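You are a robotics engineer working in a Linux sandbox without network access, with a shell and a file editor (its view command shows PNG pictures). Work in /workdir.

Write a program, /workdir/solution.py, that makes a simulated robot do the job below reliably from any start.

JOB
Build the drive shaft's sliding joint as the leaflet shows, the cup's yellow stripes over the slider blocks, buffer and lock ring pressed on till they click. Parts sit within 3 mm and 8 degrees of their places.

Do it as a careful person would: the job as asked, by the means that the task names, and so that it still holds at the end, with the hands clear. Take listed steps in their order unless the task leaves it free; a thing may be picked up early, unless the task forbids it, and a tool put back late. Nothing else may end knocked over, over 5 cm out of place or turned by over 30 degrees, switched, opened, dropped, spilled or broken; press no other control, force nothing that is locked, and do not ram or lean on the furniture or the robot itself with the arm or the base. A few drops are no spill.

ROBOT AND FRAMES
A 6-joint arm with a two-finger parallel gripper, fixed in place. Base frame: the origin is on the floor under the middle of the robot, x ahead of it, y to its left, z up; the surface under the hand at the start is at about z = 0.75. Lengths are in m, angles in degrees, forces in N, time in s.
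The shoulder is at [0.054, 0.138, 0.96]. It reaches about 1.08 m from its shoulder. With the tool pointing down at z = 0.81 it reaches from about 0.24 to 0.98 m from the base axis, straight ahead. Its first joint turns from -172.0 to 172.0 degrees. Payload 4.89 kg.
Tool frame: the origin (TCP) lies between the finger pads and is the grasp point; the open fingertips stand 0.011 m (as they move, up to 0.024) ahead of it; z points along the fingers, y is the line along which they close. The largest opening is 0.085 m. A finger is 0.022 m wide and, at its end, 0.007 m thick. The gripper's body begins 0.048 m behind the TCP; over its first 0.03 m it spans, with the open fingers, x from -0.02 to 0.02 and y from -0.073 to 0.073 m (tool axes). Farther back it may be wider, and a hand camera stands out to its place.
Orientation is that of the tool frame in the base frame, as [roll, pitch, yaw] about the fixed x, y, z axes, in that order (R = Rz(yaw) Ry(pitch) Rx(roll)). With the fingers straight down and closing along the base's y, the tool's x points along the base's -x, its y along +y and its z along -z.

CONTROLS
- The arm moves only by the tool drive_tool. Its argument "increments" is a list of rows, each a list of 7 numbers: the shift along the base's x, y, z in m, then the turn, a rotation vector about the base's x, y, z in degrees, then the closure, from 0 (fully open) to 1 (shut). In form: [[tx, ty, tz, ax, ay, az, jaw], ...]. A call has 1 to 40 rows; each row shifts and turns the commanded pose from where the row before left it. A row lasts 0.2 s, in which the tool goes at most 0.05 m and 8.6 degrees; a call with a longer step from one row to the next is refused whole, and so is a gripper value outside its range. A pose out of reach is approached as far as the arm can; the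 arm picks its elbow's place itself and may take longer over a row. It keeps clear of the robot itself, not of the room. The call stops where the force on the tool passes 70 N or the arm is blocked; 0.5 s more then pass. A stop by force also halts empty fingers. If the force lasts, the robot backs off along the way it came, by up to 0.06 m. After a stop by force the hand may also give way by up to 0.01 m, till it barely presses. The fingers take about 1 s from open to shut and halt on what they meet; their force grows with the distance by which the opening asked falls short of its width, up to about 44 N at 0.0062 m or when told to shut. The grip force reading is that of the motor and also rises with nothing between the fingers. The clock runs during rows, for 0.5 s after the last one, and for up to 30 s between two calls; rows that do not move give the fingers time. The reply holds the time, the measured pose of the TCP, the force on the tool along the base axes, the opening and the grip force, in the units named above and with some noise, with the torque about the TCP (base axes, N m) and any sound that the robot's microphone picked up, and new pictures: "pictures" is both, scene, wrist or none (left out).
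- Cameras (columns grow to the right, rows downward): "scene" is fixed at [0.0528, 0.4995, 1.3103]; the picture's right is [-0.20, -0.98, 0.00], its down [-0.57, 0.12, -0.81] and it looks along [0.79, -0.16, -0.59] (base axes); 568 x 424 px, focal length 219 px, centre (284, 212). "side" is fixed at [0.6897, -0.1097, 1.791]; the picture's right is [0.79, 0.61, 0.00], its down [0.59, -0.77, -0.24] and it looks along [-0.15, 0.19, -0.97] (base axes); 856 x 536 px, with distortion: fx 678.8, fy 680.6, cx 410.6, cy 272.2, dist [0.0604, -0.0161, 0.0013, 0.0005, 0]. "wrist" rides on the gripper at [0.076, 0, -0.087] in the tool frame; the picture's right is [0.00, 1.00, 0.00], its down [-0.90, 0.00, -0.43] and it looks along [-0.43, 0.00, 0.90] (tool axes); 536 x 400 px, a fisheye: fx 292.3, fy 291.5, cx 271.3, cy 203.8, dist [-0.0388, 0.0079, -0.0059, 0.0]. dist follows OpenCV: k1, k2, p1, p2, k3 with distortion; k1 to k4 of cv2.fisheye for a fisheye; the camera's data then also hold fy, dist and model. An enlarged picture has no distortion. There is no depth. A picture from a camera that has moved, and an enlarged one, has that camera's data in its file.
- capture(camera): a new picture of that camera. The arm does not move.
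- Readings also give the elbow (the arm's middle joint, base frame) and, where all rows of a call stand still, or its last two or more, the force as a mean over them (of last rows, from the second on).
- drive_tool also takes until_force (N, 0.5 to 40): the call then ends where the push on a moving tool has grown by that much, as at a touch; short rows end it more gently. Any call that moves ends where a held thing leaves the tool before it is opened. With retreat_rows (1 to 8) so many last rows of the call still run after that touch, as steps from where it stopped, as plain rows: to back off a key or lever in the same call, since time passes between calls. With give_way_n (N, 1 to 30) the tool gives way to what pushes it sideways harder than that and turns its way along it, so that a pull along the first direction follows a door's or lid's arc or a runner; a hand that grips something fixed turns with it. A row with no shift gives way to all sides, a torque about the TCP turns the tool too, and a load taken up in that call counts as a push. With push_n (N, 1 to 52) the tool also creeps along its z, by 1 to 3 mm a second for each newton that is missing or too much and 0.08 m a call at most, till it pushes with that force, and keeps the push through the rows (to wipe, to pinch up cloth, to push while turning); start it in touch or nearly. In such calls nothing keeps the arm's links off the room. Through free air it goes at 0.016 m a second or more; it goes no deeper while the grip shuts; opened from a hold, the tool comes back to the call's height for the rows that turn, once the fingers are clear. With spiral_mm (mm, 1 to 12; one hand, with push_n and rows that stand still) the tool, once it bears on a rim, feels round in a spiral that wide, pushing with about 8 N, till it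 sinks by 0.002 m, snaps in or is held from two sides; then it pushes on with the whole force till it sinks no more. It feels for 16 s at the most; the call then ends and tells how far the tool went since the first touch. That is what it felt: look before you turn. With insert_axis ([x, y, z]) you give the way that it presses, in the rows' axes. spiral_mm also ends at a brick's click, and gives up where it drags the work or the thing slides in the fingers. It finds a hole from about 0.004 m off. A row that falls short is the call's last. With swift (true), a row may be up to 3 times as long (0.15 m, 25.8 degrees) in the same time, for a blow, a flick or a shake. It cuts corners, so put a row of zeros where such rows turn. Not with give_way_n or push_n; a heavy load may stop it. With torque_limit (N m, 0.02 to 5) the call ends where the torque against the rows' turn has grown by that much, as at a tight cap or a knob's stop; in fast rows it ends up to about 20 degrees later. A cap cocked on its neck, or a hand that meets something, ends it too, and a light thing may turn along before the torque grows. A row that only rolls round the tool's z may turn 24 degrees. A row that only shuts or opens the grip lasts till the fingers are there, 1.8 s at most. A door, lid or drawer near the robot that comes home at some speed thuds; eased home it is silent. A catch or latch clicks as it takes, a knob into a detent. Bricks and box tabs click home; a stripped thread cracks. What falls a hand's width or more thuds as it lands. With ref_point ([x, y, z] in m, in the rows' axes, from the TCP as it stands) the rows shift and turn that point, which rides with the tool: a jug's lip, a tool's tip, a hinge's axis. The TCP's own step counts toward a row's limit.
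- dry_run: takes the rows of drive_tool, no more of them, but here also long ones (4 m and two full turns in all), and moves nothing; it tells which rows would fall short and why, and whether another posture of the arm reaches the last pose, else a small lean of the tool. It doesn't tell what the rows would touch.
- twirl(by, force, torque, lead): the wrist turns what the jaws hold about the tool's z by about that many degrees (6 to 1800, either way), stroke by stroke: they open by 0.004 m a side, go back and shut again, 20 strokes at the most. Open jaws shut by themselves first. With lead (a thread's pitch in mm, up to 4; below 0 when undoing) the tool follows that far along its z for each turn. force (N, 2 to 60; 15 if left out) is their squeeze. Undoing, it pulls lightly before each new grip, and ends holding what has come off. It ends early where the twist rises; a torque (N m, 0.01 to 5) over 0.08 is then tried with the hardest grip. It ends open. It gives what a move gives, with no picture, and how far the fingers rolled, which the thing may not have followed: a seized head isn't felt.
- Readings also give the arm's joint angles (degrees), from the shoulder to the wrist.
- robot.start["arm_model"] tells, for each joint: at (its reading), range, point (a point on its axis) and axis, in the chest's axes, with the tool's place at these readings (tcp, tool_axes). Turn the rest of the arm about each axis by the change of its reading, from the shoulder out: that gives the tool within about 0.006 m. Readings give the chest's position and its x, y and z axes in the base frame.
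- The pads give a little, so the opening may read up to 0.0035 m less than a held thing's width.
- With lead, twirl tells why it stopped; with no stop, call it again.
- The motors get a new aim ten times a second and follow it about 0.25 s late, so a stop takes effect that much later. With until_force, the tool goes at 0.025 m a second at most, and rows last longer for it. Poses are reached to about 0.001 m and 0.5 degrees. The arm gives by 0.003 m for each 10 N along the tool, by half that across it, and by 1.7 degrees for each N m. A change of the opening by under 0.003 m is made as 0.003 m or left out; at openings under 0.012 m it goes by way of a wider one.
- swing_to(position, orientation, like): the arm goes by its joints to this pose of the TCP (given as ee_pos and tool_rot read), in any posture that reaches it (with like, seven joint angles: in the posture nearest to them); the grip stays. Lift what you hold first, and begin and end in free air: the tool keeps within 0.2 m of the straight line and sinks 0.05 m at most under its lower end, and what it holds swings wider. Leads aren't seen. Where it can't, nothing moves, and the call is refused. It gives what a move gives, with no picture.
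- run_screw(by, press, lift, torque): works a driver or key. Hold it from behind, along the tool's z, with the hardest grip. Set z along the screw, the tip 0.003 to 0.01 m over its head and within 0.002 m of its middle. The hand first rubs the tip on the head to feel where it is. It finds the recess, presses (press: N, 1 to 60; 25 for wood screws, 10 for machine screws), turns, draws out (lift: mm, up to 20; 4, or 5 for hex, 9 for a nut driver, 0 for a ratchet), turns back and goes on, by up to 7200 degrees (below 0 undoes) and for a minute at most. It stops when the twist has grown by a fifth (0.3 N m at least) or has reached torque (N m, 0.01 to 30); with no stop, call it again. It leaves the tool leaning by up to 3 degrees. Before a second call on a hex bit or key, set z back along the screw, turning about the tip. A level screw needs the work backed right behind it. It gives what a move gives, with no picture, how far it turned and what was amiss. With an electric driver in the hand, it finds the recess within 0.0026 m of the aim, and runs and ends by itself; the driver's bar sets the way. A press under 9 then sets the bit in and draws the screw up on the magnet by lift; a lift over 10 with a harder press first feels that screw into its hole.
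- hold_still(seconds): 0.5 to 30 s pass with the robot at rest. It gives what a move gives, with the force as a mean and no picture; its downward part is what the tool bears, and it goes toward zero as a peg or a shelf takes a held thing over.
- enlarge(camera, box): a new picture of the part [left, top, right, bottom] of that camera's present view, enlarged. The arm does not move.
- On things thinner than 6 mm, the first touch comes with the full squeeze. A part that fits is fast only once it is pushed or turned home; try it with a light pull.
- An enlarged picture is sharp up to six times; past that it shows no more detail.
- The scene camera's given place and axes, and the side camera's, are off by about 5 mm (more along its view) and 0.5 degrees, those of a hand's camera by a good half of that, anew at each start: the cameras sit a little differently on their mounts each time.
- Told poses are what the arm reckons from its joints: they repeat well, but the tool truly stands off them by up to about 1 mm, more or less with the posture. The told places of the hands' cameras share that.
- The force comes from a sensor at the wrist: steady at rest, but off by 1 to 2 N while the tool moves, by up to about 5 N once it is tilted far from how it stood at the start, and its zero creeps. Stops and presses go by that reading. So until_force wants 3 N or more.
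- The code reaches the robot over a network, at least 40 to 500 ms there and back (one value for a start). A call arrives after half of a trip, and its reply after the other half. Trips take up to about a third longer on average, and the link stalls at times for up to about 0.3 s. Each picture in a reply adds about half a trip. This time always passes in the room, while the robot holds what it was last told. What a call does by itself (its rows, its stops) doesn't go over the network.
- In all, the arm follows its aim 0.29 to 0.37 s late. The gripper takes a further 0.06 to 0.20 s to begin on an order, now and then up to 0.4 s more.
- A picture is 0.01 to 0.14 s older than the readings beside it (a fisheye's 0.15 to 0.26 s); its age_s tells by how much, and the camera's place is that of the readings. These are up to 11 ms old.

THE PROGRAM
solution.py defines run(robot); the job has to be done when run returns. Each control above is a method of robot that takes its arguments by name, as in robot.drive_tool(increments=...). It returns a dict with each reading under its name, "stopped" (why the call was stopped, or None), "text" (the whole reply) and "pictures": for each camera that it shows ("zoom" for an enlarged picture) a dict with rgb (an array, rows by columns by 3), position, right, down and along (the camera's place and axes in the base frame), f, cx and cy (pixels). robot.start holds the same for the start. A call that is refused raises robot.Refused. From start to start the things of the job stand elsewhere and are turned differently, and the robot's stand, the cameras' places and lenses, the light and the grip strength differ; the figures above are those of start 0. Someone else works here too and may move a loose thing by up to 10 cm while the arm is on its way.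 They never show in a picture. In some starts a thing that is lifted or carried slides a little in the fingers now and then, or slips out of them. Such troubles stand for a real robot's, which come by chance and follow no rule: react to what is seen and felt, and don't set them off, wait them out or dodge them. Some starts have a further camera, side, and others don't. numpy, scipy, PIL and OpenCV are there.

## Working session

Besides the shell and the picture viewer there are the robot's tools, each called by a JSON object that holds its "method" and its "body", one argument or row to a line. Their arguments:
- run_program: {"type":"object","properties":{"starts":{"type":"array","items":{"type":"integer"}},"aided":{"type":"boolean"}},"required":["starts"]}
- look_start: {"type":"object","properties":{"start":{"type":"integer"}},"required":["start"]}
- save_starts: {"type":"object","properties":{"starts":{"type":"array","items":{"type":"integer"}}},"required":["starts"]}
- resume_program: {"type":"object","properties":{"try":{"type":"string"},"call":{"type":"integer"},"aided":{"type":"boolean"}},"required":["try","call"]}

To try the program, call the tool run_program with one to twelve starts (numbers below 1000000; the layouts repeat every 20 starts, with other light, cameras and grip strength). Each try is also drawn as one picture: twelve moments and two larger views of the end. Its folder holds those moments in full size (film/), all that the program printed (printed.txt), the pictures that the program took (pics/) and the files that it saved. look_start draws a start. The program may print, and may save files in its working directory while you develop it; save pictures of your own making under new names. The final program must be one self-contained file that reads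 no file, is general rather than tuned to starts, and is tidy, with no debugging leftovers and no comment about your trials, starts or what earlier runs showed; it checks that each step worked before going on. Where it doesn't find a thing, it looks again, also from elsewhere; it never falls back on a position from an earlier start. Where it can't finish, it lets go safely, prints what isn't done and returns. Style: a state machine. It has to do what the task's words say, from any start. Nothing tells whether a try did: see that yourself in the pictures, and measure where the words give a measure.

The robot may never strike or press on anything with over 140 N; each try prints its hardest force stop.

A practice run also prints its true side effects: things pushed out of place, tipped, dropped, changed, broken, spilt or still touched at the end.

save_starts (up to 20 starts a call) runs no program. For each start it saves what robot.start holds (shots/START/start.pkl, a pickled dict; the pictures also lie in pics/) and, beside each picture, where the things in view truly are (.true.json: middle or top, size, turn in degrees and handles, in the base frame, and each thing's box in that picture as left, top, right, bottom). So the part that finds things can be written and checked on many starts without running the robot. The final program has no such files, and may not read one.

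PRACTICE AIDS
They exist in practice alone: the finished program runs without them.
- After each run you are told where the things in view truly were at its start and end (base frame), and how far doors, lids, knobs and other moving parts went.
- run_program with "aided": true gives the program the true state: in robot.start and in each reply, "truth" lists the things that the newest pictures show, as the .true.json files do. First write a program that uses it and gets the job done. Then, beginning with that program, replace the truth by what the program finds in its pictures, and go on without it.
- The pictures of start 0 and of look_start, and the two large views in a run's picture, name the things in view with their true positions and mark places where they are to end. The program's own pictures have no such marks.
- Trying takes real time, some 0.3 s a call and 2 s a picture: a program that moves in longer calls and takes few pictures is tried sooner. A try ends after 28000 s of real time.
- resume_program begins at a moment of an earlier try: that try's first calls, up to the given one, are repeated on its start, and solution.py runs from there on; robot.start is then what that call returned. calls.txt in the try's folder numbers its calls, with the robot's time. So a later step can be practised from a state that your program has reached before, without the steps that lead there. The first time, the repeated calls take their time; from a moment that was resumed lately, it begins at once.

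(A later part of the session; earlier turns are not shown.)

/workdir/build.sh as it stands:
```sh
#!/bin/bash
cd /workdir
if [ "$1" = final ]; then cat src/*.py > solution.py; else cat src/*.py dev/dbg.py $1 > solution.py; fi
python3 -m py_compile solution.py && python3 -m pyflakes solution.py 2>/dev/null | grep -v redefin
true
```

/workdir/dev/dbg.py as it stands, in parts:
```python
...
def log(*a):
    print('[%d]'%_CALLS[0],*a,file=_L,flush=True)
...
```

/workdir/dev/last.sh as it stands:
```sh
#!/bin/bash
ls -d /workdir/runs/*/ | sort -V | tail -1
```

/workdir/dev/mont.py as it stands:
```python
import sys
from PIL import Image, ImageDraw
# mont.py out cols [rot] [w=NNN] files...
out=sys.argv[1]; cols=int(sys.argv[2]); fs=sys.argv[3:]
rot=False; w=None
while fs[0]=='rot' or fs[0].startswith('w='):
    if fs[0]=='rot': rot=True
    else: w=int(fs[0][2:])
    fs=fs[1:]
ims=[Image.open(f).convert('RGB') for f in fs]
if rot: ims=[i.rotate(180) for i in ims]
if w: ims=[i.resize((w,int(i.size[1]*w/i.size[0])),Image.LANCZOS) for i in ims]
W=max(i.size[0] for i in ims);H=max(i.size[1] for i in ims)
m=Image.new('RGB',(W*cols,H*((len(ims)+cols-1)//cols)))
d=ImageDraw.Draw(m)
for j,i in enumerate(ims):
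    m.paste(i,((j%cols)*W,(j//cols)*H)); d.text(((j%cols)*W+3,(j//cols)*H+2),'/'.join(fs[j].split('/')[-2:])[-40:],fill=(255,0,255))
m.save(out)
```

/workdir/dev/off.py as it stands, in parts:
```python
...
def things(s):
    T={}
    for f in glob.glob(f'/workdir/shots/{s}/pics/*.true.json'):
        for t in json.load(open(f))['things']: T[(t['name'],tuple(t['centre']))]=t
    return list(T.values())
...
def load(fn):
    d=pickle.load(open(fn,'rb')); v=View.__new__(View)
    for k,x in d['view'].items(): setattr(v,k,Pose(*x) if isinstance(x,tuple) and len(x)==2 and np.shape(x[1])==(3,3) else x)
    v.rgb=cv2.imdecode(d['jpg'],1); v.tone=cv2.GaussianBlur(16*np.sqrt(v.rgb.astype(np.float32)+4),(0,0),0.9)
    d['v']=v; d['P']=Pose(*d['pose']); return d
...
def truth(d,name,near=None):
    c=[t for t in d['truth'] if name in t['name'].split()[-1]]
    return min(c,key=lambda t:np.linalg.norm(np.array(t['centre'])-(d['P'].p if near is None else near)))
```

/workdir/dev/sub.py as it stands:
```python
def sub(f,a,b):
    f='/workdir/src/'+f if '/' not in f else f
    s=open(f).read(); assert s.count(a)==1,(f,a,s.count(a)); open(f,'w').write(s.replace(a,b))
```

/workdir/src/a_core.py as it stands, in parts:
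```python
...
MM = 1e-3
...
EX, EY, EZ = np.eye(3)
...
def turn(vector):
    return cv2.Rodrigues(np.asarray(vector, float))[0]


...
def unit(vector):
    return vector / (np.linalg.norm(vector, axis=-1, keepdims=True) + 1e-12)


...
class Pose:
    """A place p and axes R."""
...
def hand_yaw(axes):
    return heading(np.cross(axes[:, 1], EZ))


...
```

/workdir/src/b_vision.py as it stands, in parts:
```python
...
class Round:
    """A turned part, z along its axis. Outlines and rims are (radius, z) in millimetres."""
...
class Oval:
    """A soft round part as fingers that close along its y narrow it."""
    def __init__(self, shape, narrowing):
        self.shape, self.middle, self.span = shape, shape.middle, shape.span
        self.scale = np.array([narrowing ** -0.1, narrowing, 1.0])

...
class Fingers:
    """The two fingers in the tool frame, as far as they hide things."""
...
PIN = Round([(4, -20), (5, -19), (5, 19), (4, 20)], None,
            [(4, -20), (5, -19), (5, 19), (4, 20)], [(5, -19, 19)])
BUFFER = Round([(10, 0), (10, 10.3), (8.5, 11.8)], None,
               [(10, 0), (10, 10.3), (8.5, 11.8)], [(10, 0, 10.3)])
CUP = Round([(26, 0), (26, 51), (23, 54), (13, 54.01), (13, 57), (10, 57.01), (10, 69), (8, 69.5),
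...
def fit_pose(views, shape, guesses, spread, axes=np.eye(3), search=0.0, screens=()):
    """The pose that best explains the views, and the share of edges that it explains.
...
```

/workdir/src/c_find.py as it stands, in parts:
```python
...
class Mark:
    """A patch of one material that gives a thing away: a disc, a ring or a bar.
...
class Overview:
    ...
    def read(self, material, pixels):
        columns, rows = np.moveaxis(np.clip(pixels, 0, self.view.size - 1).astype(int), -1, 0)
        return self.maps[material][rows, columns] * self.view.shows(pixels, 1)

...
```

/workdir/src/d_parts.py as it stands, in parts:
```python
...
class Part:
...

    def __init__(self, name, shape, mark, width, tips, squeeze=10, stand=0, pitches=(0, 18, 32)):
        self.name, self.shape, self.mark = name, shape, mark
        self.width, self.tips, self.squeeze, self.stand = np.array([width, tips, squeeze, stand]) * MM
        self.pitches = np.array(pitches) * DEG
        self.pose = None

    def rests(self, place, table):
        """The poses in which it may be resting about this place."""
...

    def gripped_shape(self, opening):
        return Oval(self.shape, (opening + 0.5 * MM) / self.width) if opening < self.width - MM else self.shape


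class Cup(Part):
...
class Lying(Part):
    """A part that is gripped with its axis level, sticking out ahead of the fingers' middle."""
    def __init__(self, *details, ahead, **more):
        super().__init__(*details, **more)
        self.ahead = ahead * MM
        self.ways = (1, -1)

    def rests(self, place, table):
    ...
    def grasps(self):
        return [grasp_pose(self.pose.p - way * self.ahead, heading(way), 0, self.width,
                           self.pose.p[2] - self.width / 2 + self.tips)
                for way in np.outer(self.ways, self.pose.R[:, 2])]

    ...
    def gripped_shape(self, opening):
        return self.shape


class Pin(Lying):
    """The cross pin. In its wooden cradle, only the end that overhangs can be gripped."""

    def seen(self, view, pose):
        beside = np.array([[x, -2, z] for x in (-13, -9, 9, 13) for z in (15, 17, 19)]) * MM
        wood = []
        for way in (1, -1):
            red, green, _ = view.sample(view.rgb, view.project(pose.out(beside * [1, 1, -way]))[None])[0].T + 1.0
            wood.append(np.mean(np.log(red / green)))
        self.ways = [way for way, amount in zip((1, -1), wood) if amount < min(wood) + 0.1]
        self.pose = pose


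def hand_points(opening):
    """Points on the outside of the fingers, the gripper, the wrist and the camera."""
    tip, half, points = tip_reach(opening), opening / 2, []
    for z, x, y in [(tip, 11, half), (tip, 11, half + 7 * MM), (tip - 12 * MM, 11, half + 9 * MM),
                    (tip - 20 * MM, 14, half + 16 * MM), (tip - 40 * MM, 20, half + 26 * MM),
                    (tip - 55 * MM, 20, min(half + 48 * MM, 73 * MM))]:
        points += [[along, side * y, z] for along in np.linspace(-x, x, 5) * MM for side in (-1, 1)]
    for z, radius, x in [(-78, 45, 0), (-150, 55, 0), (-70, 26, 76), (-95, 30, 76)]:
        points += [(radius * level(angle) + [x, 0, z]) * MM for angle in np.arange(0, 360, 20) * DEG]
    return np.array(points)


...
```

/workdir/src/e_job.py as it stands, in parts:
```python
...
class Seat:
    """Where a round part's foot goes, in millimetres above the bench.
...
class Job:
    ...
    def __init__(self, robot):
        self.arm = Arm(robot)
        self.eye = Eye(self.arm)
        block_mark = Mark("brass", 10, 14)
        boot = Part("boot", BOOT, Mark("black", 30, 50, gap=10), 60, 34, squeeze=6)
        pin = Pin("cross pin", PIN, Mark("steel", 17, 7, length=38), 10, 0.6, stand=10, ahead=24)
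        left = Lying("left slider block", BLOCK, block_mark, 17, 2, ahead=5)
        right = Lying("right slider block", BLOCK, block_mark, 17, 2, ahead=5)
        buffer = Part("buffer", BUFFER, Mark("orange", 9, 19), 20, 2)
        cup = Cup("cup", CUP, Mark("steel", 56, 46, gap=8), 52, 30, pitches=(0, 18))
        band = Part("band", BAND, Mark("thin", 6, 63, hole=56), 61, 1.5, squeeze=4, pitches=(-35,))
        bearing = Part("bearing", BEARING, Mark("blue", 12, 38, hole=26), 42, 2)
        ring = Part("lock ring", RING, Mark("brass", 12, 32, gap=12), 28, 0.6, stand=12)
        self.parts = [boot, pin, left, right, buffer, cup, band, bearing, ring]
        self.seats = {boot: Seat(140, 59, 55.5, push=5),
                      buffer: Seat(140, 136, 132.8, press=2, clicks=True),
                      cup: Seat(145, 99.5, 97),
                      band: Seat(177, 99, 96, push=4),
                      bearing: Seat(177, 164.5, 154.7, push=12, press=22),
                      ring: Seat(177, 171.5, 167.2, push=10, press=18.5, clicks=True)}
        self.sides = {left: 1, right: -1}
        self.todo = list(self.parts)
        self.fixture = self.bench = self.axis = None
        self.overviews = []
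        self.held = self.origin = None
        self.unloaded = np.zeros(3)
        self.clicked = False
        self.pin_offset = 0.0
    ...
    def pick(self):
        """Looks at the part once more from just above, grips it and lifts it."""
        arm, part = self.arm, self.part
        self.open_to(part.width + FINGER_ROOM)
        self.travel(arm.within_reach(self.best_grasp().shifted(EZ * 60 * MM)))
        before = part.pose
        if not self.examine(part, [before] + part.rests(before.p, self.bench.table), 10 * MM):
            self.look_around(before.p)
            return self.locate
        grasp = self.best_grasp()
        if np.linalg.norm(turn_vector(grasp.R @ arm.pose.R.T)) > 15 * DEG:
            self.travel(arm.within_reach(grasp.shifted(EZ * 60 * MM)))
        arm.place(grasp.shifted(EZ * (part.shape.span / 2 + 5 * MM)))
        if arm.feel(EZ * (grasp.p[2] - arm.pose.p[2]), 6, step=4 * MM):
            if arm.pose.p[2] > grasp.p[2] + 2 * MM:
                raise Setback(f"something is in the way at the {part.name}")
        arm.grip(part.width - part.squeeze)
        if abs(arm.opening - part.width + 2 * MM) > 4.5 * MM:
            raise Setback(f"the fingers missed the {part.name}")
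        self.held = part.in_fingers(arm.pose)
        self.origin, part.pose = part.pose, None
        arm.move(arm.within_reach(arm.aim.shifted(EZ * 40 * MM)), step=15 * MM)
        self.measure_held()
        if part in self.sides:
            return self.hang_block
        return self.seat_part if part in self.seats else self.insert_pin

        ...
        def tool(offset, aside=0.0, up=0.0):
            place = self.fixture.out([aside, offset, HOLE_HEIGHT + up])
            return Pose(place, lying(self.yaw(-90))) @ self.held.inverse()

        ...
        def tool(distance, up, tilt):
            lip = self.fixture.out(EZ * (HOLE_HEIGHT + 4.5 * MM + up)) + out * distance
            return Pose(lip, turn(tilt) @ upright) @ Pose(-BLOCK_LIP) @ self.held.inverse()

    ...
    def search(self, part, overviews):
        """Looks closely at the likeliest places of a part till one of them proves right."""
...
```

```bash
cd /workdir && d=$(dev/last.sh); python3 dev/mont.py /tmp/m.png 4 w=380 $d/o003*.jpg $d/o018*.jpg $d/o020*.jpg $d/o037*.jpg $d/o038*.jpg $d/o048*.jpg $d/o056*.jpg $d/o058*.jpg
```

```text
(no output)
```

View /tmp/m.png

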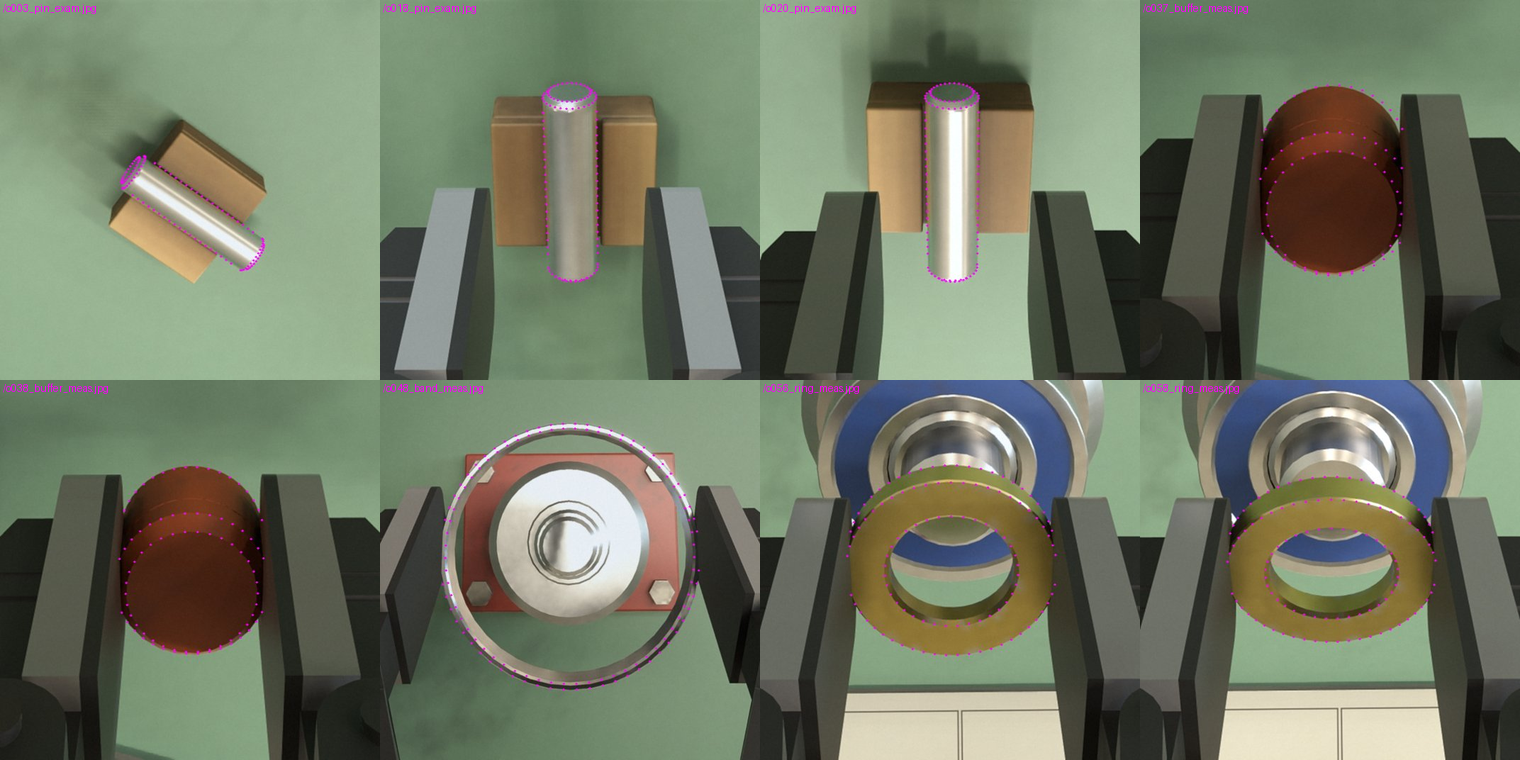

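```bash
cd /workdir && cat > /tmp/a.py <<'E'
exec(open('/workdir/dev/off.py').read())
D='/workdir/runs/022_start0/'
a=load(D+'o018_pin_exam.pkl'); b=load(D+'o020_pin_exam.pkl'); c=load(D+'o003_pin_exam.pkl')
k=536/380
def ray(v,px):
    r=v.camera.R@np.array([*((np.array(px)*k-v.centre)/v.focal),1.]); return v.camera.p,unit(r)
def tri(*rs):
    A=sum(np.eye(3)-np.outer(d,d) for p,d in rs); B=sum((np.eye(3)-np.outer(d,d))@p for p,d in rs); return np.linalg.solve(A,B)*1000
print(a['v'].rgb.shape)
print(tri(ray(a['v'],(497-380,245)),ray(b['v'],(1033-760,109))))
print(tri(ray(a['v'],(652-380,245)),ray(b['v'],(867-760,107))))
print(tri(ray(a['v'],(492-380,123)),ray(b['v'],(1029-760,232))))
print(tri(ray(a['v'],(657-380,123)),ray(b['v'],(873-760,231))))
for fn in ('o037_buffer_meas','o039_buffer_meas'):
  d=load(D+fn+'.pkl'); v=d['v']; t=truth(d,'buffer'); print(t['centre'],d['opening'])
  P=Pose(np.array(t['centre'])-EZ*.006,turn(EZ*hand_yaw(v.tool.R)))
  for sx in (1,1.02,1.04):
    out=[]
    for sy in (1,.98,.96,.94):
      O=Oval(BUFFER,1); O.scale=np.array([sx,sy,1])
      pose,q=fit_pose([v],O,[P],(1.5*MM,.3*MM,2*MM,.002,.02,.002),v.tool.R,3*MM,[(Fingers(d['opening']),v.tool)])
      out.append('%.2f %s'%(q,np.round((pose.p-P.p)@v.tool.R*1000,1)))
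    print(sx,out)
E
python3 /tmp/a.py | sed 's/np.float[0-9]*//g'; python3 - <<'E'
exec(open('/workdir/dev/off.py').read())
for s in range(20):
    p=[t for t in things(s) if t['name']=='cross pin']; print(s,[(t['centre'],t['yaw']) for t in p][:1],end=';')
E
```

```text
(536, 536, 3)
[514.45 340.94 762.27]
[546.01 340.77 762.4 ]
[514.28 368.77 762.13]
[545.87 368.69 762.42]
[0.7, 0.197, 0.796] 0.0176
1 ['0.49 [-0.8  0.9  1. ]', '0.52 [-0.8  0.8  1. ]', '0.53 [-1.   0.6  1.2]', '0.61 [-1.   0.4  1. ]']
1.02 ['0.45 [-0.8  0.9  0.7]', '0.49 [-1.4  0.7  1.8]', '0.53 [-1.7  0.5  2.2]', '0.61 [-1.6  0.4  1.9]']
1.04 ['0.48 [-1.4  0.9  1.6]', '0.49 [-1.7  0.7  2. ]', '0.61 [-2.7  0.4  3.5]', '0.42 [-1.4  0.2  1. ]']
[0.577, 0.08, 0.91] 0.0195
1 ['0.88 [-1.   0.4  1. ]', '0.86 [-0.3  0.4  0. ]', '0.65 [-0.1  0.3 -0.2]', '0.57 [ 0.7  0.4 -1.2]']
1.02 ['0.86 [-1.5  0.4  1.7]', '0.66 [-0.8  0.4  0.8]', '0.61 [-0.6  0.4  0.6]', '0.56 [ 0.8  0.4 -1.1]']
1.04 ['0.78 [-1.9  0.4  2.4]', '0.59 [-1.2  0.3  1.4]', '0.51 [-0.7  0.4  0.6]', '0.51 [ 0.6  0.4 -0.8]']
0 [([0.529, 0.357, 0.765], -89.0)];1 [([0.531, 0.455, 0.765], -90.0)];2 [([0.662, -0.23, 0.765], -135.0)];3 [([0.531, 0.305, 0.765], -90.0)];4 [([0.531, 0.305, 0.765], -90.0)];5 [([0.681, 0.255, 0.765], -90.0)];6 [([0.531, 0.405, 0.765], -90.0)];7 [([0.531, 0.305, 0.765], -90.0)];8 [([0.631, 0.405, 0.765], -90.0)];9 [([0.531, 0.305, 0.765], -90.0)];10 [([0.531, 0.355, 0.765], -90.0)];11 [([0.531, 0.255, 0.765], -90.0)];12 [([0.68, 0.307, 0.765], -89.0)];13 [([0.631, 0.305, 0.765], -90.0)];14 [([0.581, 0.455, 0.765], -90.0)];15 [([0.531, 0.255, 0.765], -90.0)];16 [([0.581, 0.405, 0.765], -90.0)];17 [([0.629, 0.456, 0.765], -90.0)];18 [([0.581, 0.405, 0.765], -90.0)];19 [([0.581, 0.355, 0.765], -90.0)];
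```

```bash
cd /workdir && python3 - <<'E'
exec(open('dev/sub.py').read())
s=open('src/d_parts.py').read()
i=s.index('class Pin(Lying)'); j=s.index('def hand_points')
open('src/d_parts.py','w').write(s[:i]+s[j:])
sub('d_parts.py','''        self.ways = (1, -1)
''','')
sub('d_parts.py','for way in np.outer(self.ways, self.pose.R[:, 2])]','for way in (self.pose.R[:, 2], -self.pose.R[:, 2])]')
sub('d_parts.py','Oval(self.shape, (opening + 0.5 * MM) / self.width) if opening < self.width - MM else self.shape','Oval(self.shape, min(1.0, opening / self.width)) if self.soft else self.shape')
sub('d_parts.py','squeeze=10, stand=0, pitches=(0, 18, 32)):','squeeze=10, stand=0, pitches=(0, 18, 32), soft=False):')
sub('d_parts.py','''        self.pose = None

    def rests''','''        self.soft = soft
        self.pose = None

    def rests''')
sub('d_parts.py','''    def gripped_shape(self, opening):
        return self.shape

''','')
sub('e_job.py','pin = Pin("cross pin", PIN, Mark("steel", 17, 7, length=38), 10, 0.6, stand=10, ahead=24)','pin = Lying("cross pin", PIN, Mark("steel", 17, 7, length=38), 10, 0.6, stand=10, ahead=26)')
sub('e_job.py','60, 34, squeeze=6)','59, 34, squeeze=5, soft=True)')
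sub('e_job.py','Mark("orange", 9, 19), 20, 2)','Mark("orange", 9, 19), 20, 2, soft=True)')
sub('e_job.py','Seat(177, 171.5, 167.2','Seat(177, 173, 167.2')
sub('e_job.py','if arm.pose.p[2] > grasp.p[2] + 2 * MM:','if arm.pose.p[2] > grasp.p[2] + 3 * MM:')
sub('b_vision.py','BUFFER = Round([(10, 0), (10, 10.3), (8.5, 11.8)], None,\n               [(10, 0), (10, 10.3), (8.5, 11.8)], [(10, 0, 10.3)])','BUFFER = Round([(9.9, 0), (9.9, 10.3), (8.4, 11.8)], None,\n               [(9.9, 0), (9.9, 10.3), (8.4, 11.8)], [(9.9, 0, 10.3)])')
sub('b_vision.py','np.array([narrowing ** -0.1, narrowing, 1.0])','np.array([1.0, narrowing, 1.0])')
E
./build.sh
cat > dev/sum.py <<'E'
# sum.py first [last] : one summary per run
import sys,glob,re
a=int(sys.argv[1]); b=int(sys.argv[2]) if len(sys.argv)>2 else 9999
for d in sorted(glob.glob('/workdir/runs/*/')):
    n=int(d.split('/')[-2].split('_')[0])
    if not a<=n<=b: continue
    try: L=open(d+'log.txt').read().split('\n')
    except OSError: print(d,'no log'); continue
    print('==',d.split('/')[-2],[l for l in L if 'STATE' in l][-1])
    for l in L:
        l=re.sub(' +',' ',l); m=re.search(r' q ([\d.]+)',l)
        if 'TROUBLE' in l or 'NOTE' in l or 'Error' in l: print('  ',l[:150])
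        elif m and '-v' in sys.argv and float(m[1])<0.6: print('  ',l[:150])
        elif '!!' in l and re.search('thud|heard|blocked|short|70|left the tool',l.split('!!')[1]) and 'snap' not in l and 'grip<pick' not in l and 'shift<press_home' not in l: print('  ',l.split('F [')[0][:60],l.split('!!')[1][:80])
E
```

```text
(no output)
```

{"method": "run_program", "body": {
  "starts": [1,2,3,4],
  "aided": true
}}

```text
start 1: the program ran to its end; ended at 259 s after 133 calls; force stops 0; side effects: none; picture: runs/023_start1/film.png
truly, at the start (base frame, m): rubber boot middle [0.784, 0.519, 0.775], turned -80.0 degrees; cross pin middle [0.531, 0.455, 0.765], turned -90.0 degrees; slider block middle [0.527, 0.314, 0.758], turned -121.0 degrees; slider block middle [0.411, 0.442, 0.758], turned 44.0 degrees; striped drive cup middle [0.439, 0.187, 0.79], turned 29.0 degrees; boot band middle [0.697, 0.394, 0.754], turned -112.0 degrees; stub bearing middle [0.374, 0.042, 0.756], turned -79.0 degrees; end buffer middle [0.401, 0.305, 0.756], turned -132.0 degrees; lock ring middle [0.635, -0.1, 0.764], turned -90.0 degrees
truly, at the end (base frame, m): rubber boot middle [0.784, 0.519, 0.775], turned -80.0 degrees; cross pin middle [0.531, 0.455, 0.765], turned -90.0 degrees; slider block middle [0.527, 0.314, 0.758], turned -121.0 degrees; slider block middle [0.411, 0.442, 0.758], turned 44.0 degrees; striped drive cup middle [0.439, 0.187, 0.79], turned 29.0 degrees; boot band middle [0.697, 0.394, 0.754], turned -112.0 degrees; stub bearing middle [0.374, 0.042, 0.756], turned -79.0 degrees; end buffer middle [0.401, 0.305, 0.756], turned -132.0 degrees; lock ring middle [0.635, -0.1, 0.764], turned -90.0 degrees; amber lens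 middle [0.505, 0.675, 0.776], turned -90.0 degrees; white lens middle [0.525, 0.768, 0.776], turned -90.0 degrees; red lens middle [0.605, 0.675, 0.776], turned -90.0 degrees; wire guard middle [0.705, 0.83, 0.782], turned -90.0 degrees
Stopped: the boot was not found. Not fitted: boot, cross pin, left slider block, right slider block, buffer, cup, band, bearing, lock ring.

start 2: the program ran to its end; ended at 678 s after 343 calls; force stops 0; side effects: none; picture: runs/023_start2/film.png
truly, at the start (base frame, m): rubber boot middle [0.776, -0.15, 0.775], turned 131.0 degrees; cross pin middle [0.662, -0.23, 0.765], turned -135.0 degrees; slider block middle [0.556, -0.393, 0.758], turned -109.0 degrees; slider block middle [0.533, -0.362, 0.758], turned -170.0 degrees; striped drive cup middle [0.684, -0.407, 0.79], turned -89.0 degrees; boot band middle [0.792, -0.274, 0.754], turned 172.0 degrees; stub bearing middle [0.566, -0.526, 0.756], turned 145.0 degrees; end buffer middle [0.452, -0.556, 0.756], turned 22.0 degrees; lock ring middle [0.343, -0.697, 0.764], turned -135.0 degrees
truly, at the end (base frame, m): rubber boot middle [0.502, -0.46, 0.83], turned 56.0 degrees; cross pin middle [0.503, -0.459, 0.871], turned 46.0 degrees; slider block middle [0.491, -0.471, 0.87], turned 44.0 degrees; slider block middle [0.514, -0.448, 0.87], turned -135.0 degrees; striped drive cup middle [0.503, -0.46, 0.887], turned -135.0 degrees; boot band middle [0.503, -0.46, 0.851], turned 107.0 degrees; stub bearing middle [0.503, -0.46, 0.911], turned 100.0 degrees; end buffer middle [0.502, -0.46, 0.889], turned 35.0 degrees; lock ring middle [0.503, -0.46, 0.919], turned -110.0 degrees; drive shaft leaflet middle [0.622, -0.705, 0.883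], turned -135.0 degrees
The sliding joint is assembled.

start 3: the program ran to its end; ended at 628 s after 337 calls; force stops 0; side effects: none; picture: runs/023_start3/film.png
truly, at the start (base frame, m): rubber boot middle [0.53, 0.218, 0.775], turned 101.0 degrees; cross pin middle [0.531, 0.305, 0.765], turned -90.0 degrees; slider block middle [0.613, 0.144, 0.758], turned -23.0 degrees; slider block middle [0.662, 0.307, 0.758], turned 27.0 degrees; striped drive cup middle [0.662, -0.319, 0.79], turned 86.0 degrees; boot band middle [0.442, 0.333, 0.754], turned -5.0 degrees; stub bearing middle [0.647, -0.07, 0.756], turned 98.0 degrees; end buffer middle [0.514, -0.318, 0.756], turned 135.0 degrees; lock ring middle [0.635, -0.25, 0.764], turned -90.0 degrees; amber lens middle [0.505, 0.525, 0.776], turned -90.0 degrees
truly, at the end (base frame, m): rubber boot middle [0.58, 0.03, 0.83], turned 81.0 degrees; cross pin middle [0.58, 0.03, 0.871], turned 92.0 degrees; slider block middle [0.58, 0.014, 0.87], turned 90.0 degrees; slider block middle [0.58, 0.046, 0.87], turned -90.0 degrees; striped drive cup middle [0.58, 0.031, 0.887], turned 91.0 degrees; boot band middle [0.579, 0.03, 0.851], turned -46.0 degrees; stub bearing middle [0.58, 0.031, 0.911], turned 108.0 degrees; end buffer middle [0.58, 0.03, 0.889], turned 169.0 degrees; lock ring middle [0.58, 0.031, 0.919], turned -70.0 degrees; drive shaft leaflet middle [0.809, -0.004, 0.883], turned -93.0 degrees
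The sliding joint is assembled.

start 4: the program ran to its end; ended at 1665 s after 813 calls; force stops 0; side effects: none; picture: runs/023_start4/film.png
truly, at the start (base frame, m): rubber boot middle [0.709, 0.029, 0.775], turned 100.0 degrees; cross pin middle [0.531, 0.305, 0.765], turned -90.0 degrees; slider block middle [0.436, 0.222, 0.758], turned -79.0 degrees; slider block middle [0.334, 0.281, 0.758], turned -5.0 degrees; striped drive cup middle [0.59, -0.379, 0.79], turned 169.0 degrees; boot band middle [0.581, 0.169, 0.754], turned 142.0 degrees; stub bearing middle [0.516, -0.126, 0.756], turned 160.0 degrees; end buffer middle [0.488, 0.044, 0.756], turned -90.0 degrees; lock ring middle [0.635, -0.25, 0.764], turned -90.0 degrees
truly, at the end (base frame, m): rubber boot middle [0.58, 0.03, 0.83], turned 81.0 degrees; cross pin middle [0.58, 0.03, 0.871], turned 89.0 degrees; slider block middle [0.58, 0.046, 0.87], turned 89.0 degrees; slider block middle [0.58, 0.014, 0.87], turned 89.0 degrees; striped drive cup middle [0.594, -0.382, 0.79], turned 166.0 degrees; boot band middle [0.581, 0.169, 0.754], turned 142.0 degrees; stub bearing middle [0.516, -0.126, 0.756], turned 160.0 degrees; end buffer middle [0.58, 0.03, 0.889], turned -98.0 degrees; lock ring middle [0.635, -0.25, 0.764], turned -90.0 degrees
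Stopped: the cup would not go on. Not fitted: cup, band, bearing, lock ring.
```

```bash
cd /workdir && cat > dev/lg.sh <<'E'
#!/bin/bash
# lg.sh run_start [from] [to] : short log; with from/to also the drive calls. run_start like 23_4
d=/workdir/runs/$(printf %03d ${1%_*})_start${1#*_}
if [ -n "$2" ]; then awk -F'[][]' -v a=$2 -v b=${3:-9999} '$2>=a && $2<=b' $d/log.txt | sed 's/the force on the tool changed by as much.*/FORCE/; s/  */ /g' | cut -c1-${W:-175}
else grep -v '  \. ' $d/log.txt | grep -v 'STATE locate' | sed 's/  */ /g' | cut -c1-${W:-175}; fi
E
python3 dev/sum.py 23 | cut -c1-160 | head -50; dev/lg.sh 23_1 | grep boot | head -20
```

```text
== 023_start1 [132] STATE give_up boot t255 cpu19
   [132] TROUBLE Impasse the boot was not found
== 023_start2 [342] STATE finish  t674 cpu20
== 023_start3 [336] STATE finish  t624 cpu20
   [213] . shift<unload<press_home [ 0.4 0.7 169.1] [179.8, 0.2  stopped in row 5: the held thing left the tool; the commanded pose is now the m
== 023_start4 [803] STATE give_up cup t1642 cpu37
   [90] TROUBLE Setback the boot is not in the fingers
   [308] . shift<unload<press_home [ -0.4 1. 168.9] [179.8, 0.0  stopped in row 6: the held thing left the tool; the commanded pose is now the m
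   [378] TROUBLE Setback the cup would not go on
   [448] TROUBLE Setback the cup would not go on
   [519] TROUBLE Setback the cup would not go on
   [588] TROUBLE Setback the cup would not go on
   [662] TROUBLE Setback the cup would not go on
   [733] TROUBLE Setback the cup would not go on
   [803] TROUBLE Setback the cup would not go on
[0] STATE find_fixture boot t0 cpu0
[5] STATE calibrate boot t6 cpu2
[32] STATE take_stock boot t47 cpu3
[52] fit o002_boot_exam q 0.31 p [603.5 674. 774.8] moved [-1.9 23.2 0.2] rot [ 0. -0. -0.] err [-180.5, 155.0, -0.2] yaw -80 tilt 0
[54] fit o003_boot_exam q 0.35 p [603.3 675.1 774.7] moved [ 1.4 -1. 0. ] rot [-0. 0. -0.] err [-180.7, 156.1, -0.3] yaw -80 tilt 0
[56] fit o004_boot_exam q 0.12 p [426.9 169.8 774.6] moved [-17.6 9.3 -0.1] rot [-0. 0. 0.] err [-357.1, -349.2, -0.4] yaw -80 tilt 0
[58] fit o005_boot_exam q 0.15 p [424.7 175.5 774.6] moved [-5.8 12.5 -0. ] rot [-0. 0. 0.] err [-359.3, -343.5, -0.4] yaw -80 tilt 0
[60] fit o006_boot_exam q 0.28 p [592.9 675.4 774.7] moved [15.1 5. 0.1] rot [ 0. -0. -0.] err [-191.1, 156.4, -0.3] yaw -80 tilt 0
[96] fit o015_boot_exam q 0.28 p [603.4 674.3 774.8] moved [-1.2 22.5 0.1] rot [ 0. -0. -0.] err [-180.6, 155.3, -0.2] yaw -80 tilt 0
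[98] fit o016_boot_exam q 0.36 p [602.2 675.3 774.6] moved [-1.6 -1.9 -0.1] rot [ 0. -0. 0.] err [-181.8, 156.3, -0.4] yaw -80 tilt 0
[100] fit o017_boot_exam q 0.12 p [427.9 169.7 774.6] moved [-17.8 10.3 -0.1] rot [-0. 0. 0.] err [-356.1, -349.3, -0.4] yaw -80 tilt 0
[102] fit o018_boot_exam q 0.17 p [425.2 174.1 774.6] moved [-6. 14.9 -0. ] rot [0. 0. 0.] err [-358.8, -344.9, -0.4] yaw -80 tilt 0
[104] fit o019_boot_exam q 0.36 p [603.3 673.2 774.8] moved [23.5 3.6 0.1] rot [-0. 0. -0.] err [-180.7, 154.2, -0.2] yaw -80 tilt 0
[124] fit o020_boot_exam q 0.39 p [602.2 674.9 774.6] moved [-0.8 -4.6 -0. ] rot [-0. 0. 0.] err [-181.8, 155.9, -0.4] yaw -80 tilt 0
[126] fit o021_boot_exam q 0.21 p [503.6 659. 774.7] moved [ 1. 11.1 0.1] rot [-0. -0. -0.] err [-280.4, 140.0, -0.3] yaw -80 tilt 0
[128] fit o022_boot_exam q 0.30 p [604. 670.4 774.9] moved [ 3.3 20.5 0.2] rot [ 0. -0. -0.] err [-180.0, 151.4, -0.1] yaw -80 tilt 0
[130] fit o023_boot_exam q 0.27 p [501.3 675.9 774.6] moved [ 2.2 -3.6 -0. ] rot [-0. 0. 0.] err [-282.7, 156.9, -0.4] yaw -80 tilt 0
[132] fit o024_boot_exam q 0.24 p [581.2 846.2 774.7] moved [-9.9 8.7 0. ] rot [ 0. 0. -0.] err [-202.8, 327.2, -0.3] yaw -80 tilt 0
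[132] TROUBLE Impasse the boot was not found
[132] STATE give_up boot t255 cpu19
```

```bash
cd /workdir && ls runs/023_start1/pics | head -70 | tr '\n' ' '; dev/lg.sh 23_4 70 110 | grep -v 'shift<place'; dev/lg.sh 23_4 312 345
```

```text
000_scene.json 000_scene.png 000_side.json 000_side.png 000_wrist.json 000_wrist.png 001_scene.json 001_scene.png 005_wrist.json 005_wrist.png 006_zoom.json 006_zoom.png 008_zoom.json 008_zoom.png 009_zoom.json 009_zoom.png 012_zoom.json 012_zoom.png 013_zoom.json 013_zoom.png 015_zoom.json 015_zoom.png 016_zoom.json 016_zoom.png 019_zoom.json 019_zoom.png 020_zoom.json 020_zoom.png 022_zoom.json 022_zoom.png 023_zoom.json 023_zoom.png 026_zoom.json 026_zoom.png 027_zoom.json 027_zoom.png 029_zoom.json 029_zoom.png 030_zoom.json 030_zoom.png 041_wrist.json 041_wrist.png 044_wrist.json 044_wrist.png 046_wrist.json 046_wrist.png 049_wrist.json 049_wrist.png 051_wrist.json 051_wrist.png 054_wrist.json 054_wrist.png 056_wrist.json 056_wrist.png 059_wrist.json 059_wrist.png 061_wrist.json 061_wrist.png 064_zoom.json 064_zoom.png 066_zoom.json 066_zoom.png 069_zoom.json 069_zoom.png 071_zoom.json 071_zoom.png 074_zoom.json 074_zoom.png 077_zoom.json 077_zoom.png [70] fit o011_buffer_exam q 0.93 p [487.8 43.6 755.5] moved [0.8 1.2 0.2] rot [ 0. -0. -0.] err [-0.2, -0.4, -0.5] yaw -90 tilt 0
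[71] . move<travel<search<take_stock [ -22.4 -384.7 276.4] [179.9, 0.0, 144.3] F [0.1 0.5 0.3] w85.1 g0 
[72] fit o012_cup_exam q 0.82 p [ 590. -379.4 789.5] moved [-2.1 0.7 0. ] rot [-0. 0. -0.] err [0.0, -0.4, -0.5] yaw 169 tilt 0
[73] . move<travel<search<take_stock [-41.3 126. 227.3] [180.0, 0.1, -162.3] F [0.4 0.5 0.1] w85.1 g0 
[74] fit o013_band_exam q 0.89 p [580.8 168.9 753.4] moved [-0.5 -1.3 -0.5] rot [-0. 0. 0.] err [-0.2, -0.1, -0.6] yaw 142 tilt 0
[75] . move<travel<search<take_stock [-107.2 -146.2 233. ] [-180.0, -0.2, 164.1] F [ 0.1 0.4 -0. ] w85.1 g0 
[76] fit o014_bearing_exam q 0.95 p [ 515.5 -126.4 755.2] moved [ 0.5 1.2 -0.3] rot [-0. 0. 0.] err [-0.5, -0.4, -0.8] yaw 160 tilt 0
[77] . move<travel<search<take_stock [-87.9 251.3 233.6] [180.0, -0.1, -147.0] F [0.7 0.8 0.1] w85.1 g0 
[78] fit o015_ring_exam q 0.26 p [525.8 299.1 751.4] moved [-4.3 -6.9 -0.1] rot [-0. 0. 0.] err [9.8, 425.1, -4.6] yaw 160 tilt 0
[79] . move<travel<search<take_stock [ 89.3 497.8 233.2] [179.9, 0.0, -139.3] F [0.2 0.5 0.3] w85.1 g0 
[80] fit o016_ring_exam q 0.13 p [699.1 554. 751.4] moved [-5.1 -2.9 -0. ] rot [ 0. -0. -0.] err [183.1, 680.0, -4.6] yaw 160 tilt 0
[81] . move<travel<search<take_stock [ 15.3 -264.6 233.3] [-179.9, 0.2, 156.1] F [0.4 0.6 0.3] w85.1 g0 
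[82] fit o017_ring_exam q 0.85 p [ 634.7 -250. 763.5] moved [ 0.3 2. 12. ] rot [ 0. -0. -0.] err [-0.3, 0.0, -0.5] yaw -90 tilt 0
[82] STATE locate boot t169 cpu14
[82] STATE pick boot t169 cpu14
[83] . move<travel<pick [130.2 -1.3 114.2] [-179.8, -0.1, -150.4] F [0.3 0.3 0.1] w69.2 g0 
[84] fit o018_boot_exam q 0.62 p [708. 28.8 773.9] moved [-0.5 0.2 -0.2] rot [-0. 0. 0.] err [-1.0, -0.2, -1.1] yaw 100 tilt 0
[85] . move<place<pick [128.3 -1.8 96.6] [-179.8, -0.1, -150.4] F [ 0.2 0.2 -0.1] w69.2 g0 
[87] . feel<pick [128.3 -0.6 52.1] [-179.8, -0.1, -150.4] F [-0.1 0.2 0. ] w69.2 g0 
[88] . grip<pick [128.3 -0.6 52.1] [-179.8, -0.1, -150.4] F [0.1 0.5 0.2] w54.0 g0 
[89] . move<pick [127.9 -0.4 92. ] [-179.8, -0.1, -150.4] F [-0. 0.2 0. ] w54.0 g0 
[90] fit o019_boot_meas q 0.03 p [704.6 26.6 813.8] moved [ 3.8 -0.8 0. ] rot [0. 0. 0.] err [39.6, 46.6, 38.8] yaw 101 tilt 0
[90] fit o020_boot_meas q 0.09 p [704.7 34.1 800.6] moved [ 4.4 5.7 12.8] rot [ 0. 10.3 -0. ] err [39.7, 54.1, 25.6] yaw 101 tilt 0
[90] TROUBLE Setback the boot is not in the fingers
[90] STATE recover boot t185 cpu15
[91] fit o021_boot_meas q 0.03 p [704.9 26.7 813.8] moved [ 3.5 -0.8 0. ] rot [ 0. -0. 0.] err [39.9, 46.7, 38.8] yaw 101 tilt 0
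[91] fit o022_boot_meas q 0.07 p [704.4 33.9 798.8] moved [ 5. 5.7 14.6] rot [ 0. 10.8 0. ] err [39.4, 53.9, 23.8] yaw 101 tilt 0
[92] . shift<back_off<recover [127.9 -0.5 131.8] [-179.8, -0.1, -150.4] F [ 0.3 0.2 -0.2] w54.0 g0 
[93] . move<travel<sits<recover [-41.5 -0.5 204.5] [179.8, 20.2, 179.3] F [ 1.1 -0.8 -0.1] w85.1 g0 
[94] fit o023_boot_sits q 0.09 p [579.7 33.3 826.8] moved [-0.2 3. -2.9] rot [-0. -0. 0.] err [-85.3, 53.3, 51.8] yaw 101 tilt 0
[94] STATE locate boot t193 cpu15
[95] . move<travel<overlook<survey [-163.7 -320.6 332.8] [179.9, 0.3, 179.7] F [0.2 0.3 0.2] w85.1 g0 
[97] . move<travel<overlook<survey [-164. -0.7 333. ] [179.9, -0.2, 179.7] F [ 0.1 0.6 -0.1] w85.1 g0 
[99] . move<travel<overlook<survey [-163.8 319. 332.6] [179.9, -0.2, 179.7] F [0.4 1. 0.2] w85.1 g0 
[101] . move<travel<overlook<survey [ 16.4 318.8 333. ] [179.9, -0.2, 179.7] F [0.2 0.5 0.2] w85.1 g0 
[103] . move<travel<overlook<survey [ 16. -0.5 333.2] [179.9, -0.2, 179.7] F [ 0.4 0.1 -0.2] w85.1 g0 
[105] . move<travel<overlook<survey [ 16.3 -321.1 333.1] [179.9, -0.2, 179.7] F [0.2 0.4 0.5] w85.1 g0 
[107] . move<travel<overlook<survey [ 162.4 -320.5 312.2] [179.9, -19.9, 179.7] F [-1.3 1.8 0.9] w85.1 g0 
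[109] . move<travel<overlook<survey [162. -0.5 312. ] [179.9, -19.9, 179.7] F [-1.2 1.9 0.3] w85.1 g0 
[312] . move<travel<pick [ 12.1 -410.7 110.9] [179.9, 0.2, 148.2] F [0.3 0.2 0.5] w61.9 g0 
[313] fit o057_cup_exam q 0.80 p [ 590.4 -379. 789.5] moved [ 0.3 0.4 -0. ] rot [ 0. -0. 11.3] err [0.4, 0.0, -0.5] yaw 169 tilt 0
[314] . move<place<pick [ 12.3 -410. 103.8] [179.9, 0.2, 148.2] F [0.5 0.4 0.6] w61.9 g0 
[315] . shift<place<pick [ 12.3 -410. 103.8] [179.9, 0.2, 148.2] F [0.5 0.5 0.6] w61.9 g0 
[316] . shift<place<pick [ 12.3 -408.8 103.7] [179.9, 0.2, 148.2] F [0.4 0.8 0.7] w61.9 g0 
[317] . feel<pick [ 12.5 -408.4 50.6] [179.9, 0.2, 148.2] F [0. 0.6 0.1] w61.9 g0 
[318] . grip<pick [ 12.4 -408.4 50.8] [179.9, 0.2, 148.2] F [-0.4 -0.4 0.6] w52.1 g48 
[319] . move<pick [ 12.5 -408.1 90.6] [179.9, 0.2, 148.2] F [ 0.3 0.4 -6.1] w52.1 g47 
[320] fit o058_cup_meas q 0.78 p [ 591. -377.4 829.3] moved [ 0.3 0.2 -0. ] rot [-0. 0.1 0. ] err [0.0, 0.6, -0.7] yaw 169 tilt 0
[320] STATE seat_part cup t665 cpu28
[321] . move<travel<seat_part [ 0.7 -1.1 208.4] [179.9, 0.4, -112.0] F [ 0.3 0.1 -6.3] w52.1 g47 
[322] fit o059_cup_meas q 0.92 p [580.3 29.1 947.1] moved [-0.1 -0.1 -0. ] rot [ 0. -0.1 -0. ] err [-0.7, 0.1, 0.1] yaw -92 tilt 0
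[323] . move<place<seat_part [ 0.9 -1.1 200.1] [179.9, 0.4, -111.5] F [ 0.3 0.1 -6.1] w52.1 g47 
[324] . shift<place<seat_part [ 0. -1. 199.8] [179.9, 0.4, -111.5] F [ 0.3 -0.1 -6. ] w52.1 g47 
[325] . shift<place<seat_part [ 0.2 0.2 200. ] [179.9, 0.4, -111.5] F [ 0.2 0.1 -6. ] w52.1 g47 
[326] . rest<advance<lower<seat_part [ 0.2 0.2 200. ] [179.9, 0.4, -111.5] F [ 0.2 0.1 -6. ] w52.1 g47 
[327] . feel<advance<lower<seat_part [ 0.2 0.6 172.4] [179.9, 0.4, -111.5] F [ 0.9 1. -5.8] w52.1 g47 !! stopped in row 18: FORCE
[328] . shift<advance<lower<seat_part [ 0. 0.7 172.2] [-179.8, 0.5, -111.5] F [ 2.7 0.6 -4.8] w52.1 g47 
[329] . feel<advance<lower<seat_part [ 0.3 1. 171.9] [179.9, 0.5, -111.5] F [ 2.1 1.6 -5.8] w52.1 g47 !! stopped in row 3: FORCE
[330] . shift<advance<lower<seat_part [ 0.2 1. 171.9] [-179.8, 0.5, -111.6] F [ 3. 0.9 -4.6] w52.1 g48 
[331] . feel<advance<lower<seat_part [ 0.4 1. 171.9] [179.9, 0.4, -111.5] F [ 1.6 0.7 -5.8] w52.1 g48 !! stopped in row 3: FORCE
[332] . shift<advance<lower<seat_part [ 0.2 0.9 171.9] [-179.9, 0.6, -111.6] F [ 3.1 3.1 -4.5] w52.1 g47 
[333] . feel<advance<lower<seat_part [ 0.4 1.1 171.8] [180.0, 0.4, -111.5] F [ 2.1 1. -5.8] w52.1 g47 !! stopped in row 3: FORCE
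[334] . shift<advance<lower<seat_part [ 0.3 1. 171.9] [-179.9, 0.6, -111.5] F [ 3.4 3. -4.5] w52.1 g47 
[335] . shift<advance<lower<seat_part [ 0.7 1.4 171.5] [180.0, 0.3, -111.6] F [0.5 2.7 2.9] w52.1 g47 
[336] . move<seat_part [ -0.7 -0.1 207.7] [179.9, 0.4, -111.5] F [ 0.6 0.2 -6.4] w52.1 g47 
[337] fit o060_cup_meas q 0.86 p [579.1 30.5 946.4] moved [ 1. -0. -0.1] rot [ 0. 2.1 -0. ] err [0.1, 0.5, -0.6] yaw -91 tilt 2
[338] . move<place<seat_part [ -0.7 -0.7 200.1] [179.8, 2.4, -111.3] F [ 0.2 0.7 -5.5] w52.1 g47 
[339] . shift<place<seat_part [ 0.5 -0.8 200.1] [179.9, 2.4, -111.3] F [-0. 0.6 -5.4] w52.1 g47 
[340] . rest<advance<lower<seat_part [ 0.4 -0.8 200.1] [179.9, 2.4, -111.3] F [-0.1 0.6 -5.5] w52.1 g48 
[341] . feel<advance<lower<seat_part [ 0.3 -0.6 172.7] [179.8, 2.4, -111.3] F [ 0.2 0.6 -5.8] w52.1 g47 !! stopped in row 18: FORCE
[342] . shift<advance<lower<seat_part [ 0.3 -0.6 172.5] [179.8, 2.3, -111.3] F [-0.6 0.1 -4. ] w52.1 g47 
[343] . shift<advance<lower<seat_part [ 0.3 -0.4 172.1] [179.8, 2.5, -111.3] F [-0.3 2.7 2.4] w52.1 g47 
[344] . shift<advance<lower<seat_part [ 0.4 0.1 171.8] [179.9, 2.4, -111.3] F [-0.5 2. 4.4] w52.1 g48 
[345] . move<seat_part [ -0.2 -0.7 208.2] [179.9, 2.4, -111.3] F [-0.1 0.6 -6.5] w52.1 g47 
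```

```bash
cd /workdir && d=runs/023_start4; python3 dev/mont.py /tmp/m.png 4 w=380 $d/o018*.jpg $d/o019*.jpg $d/o056*.jpg $d/o057*.jpg $d/o058*.jpg $d/o059*.jpg $d/o060*.jpg $d/o054*.jpg; d=runs/023_start1/pics; python3 dev/mont.py /tmp/m2.png 3 w=500 $d/04[1469]_wrist.png $d/05[1469]_wrist.png $d/061_wrist.png; dev/lg.sh 23_4 | grep -A3 'TRUTH' | sed -n '1,200p' | grep TRUTH | tail -3;  grep TRUTH runs/023_start4/log.txt | tail -1
```

```text
[271] TRUTH [('boot', [0, 0, 81], 81.0, 0), ('pin', [0, 1, 122], 92.0, 11), ('block', [0, 16, 121], 89.0, 0), ('block', [1, -16, 121], 90.0, 0)]
[273] TRUTH [('boot', [0, 0, 81], 81.0, 0), ('pin', [0, 1, 122], 92.0, 11), ('block', [0, 16, 121], 89.0, 0), ('block', [1, -16, 121], 90.0, 0)]
[311] TRUTH [('boot', [0, 0, 81], 81.0, 0), ('pin', [0, 1, 122], 92.0, 11), ('block', [0, 16, 121], 89.0, 0), ('block', [1, -16, 121], 90.0, 0), ('buffer', [0, 0, 140], -98.0,
[311] TRUTH [('boot', [0, 0, 81], 81.0, 0), ('pin', [0, 1, 122], 92.0, 11), ('block', [0, 16, 121], 89.0, 0), ('block', [1, -16, 121], 90.0, 0), ('buffer', [0, 0, 140], -98.0, 0)]
```

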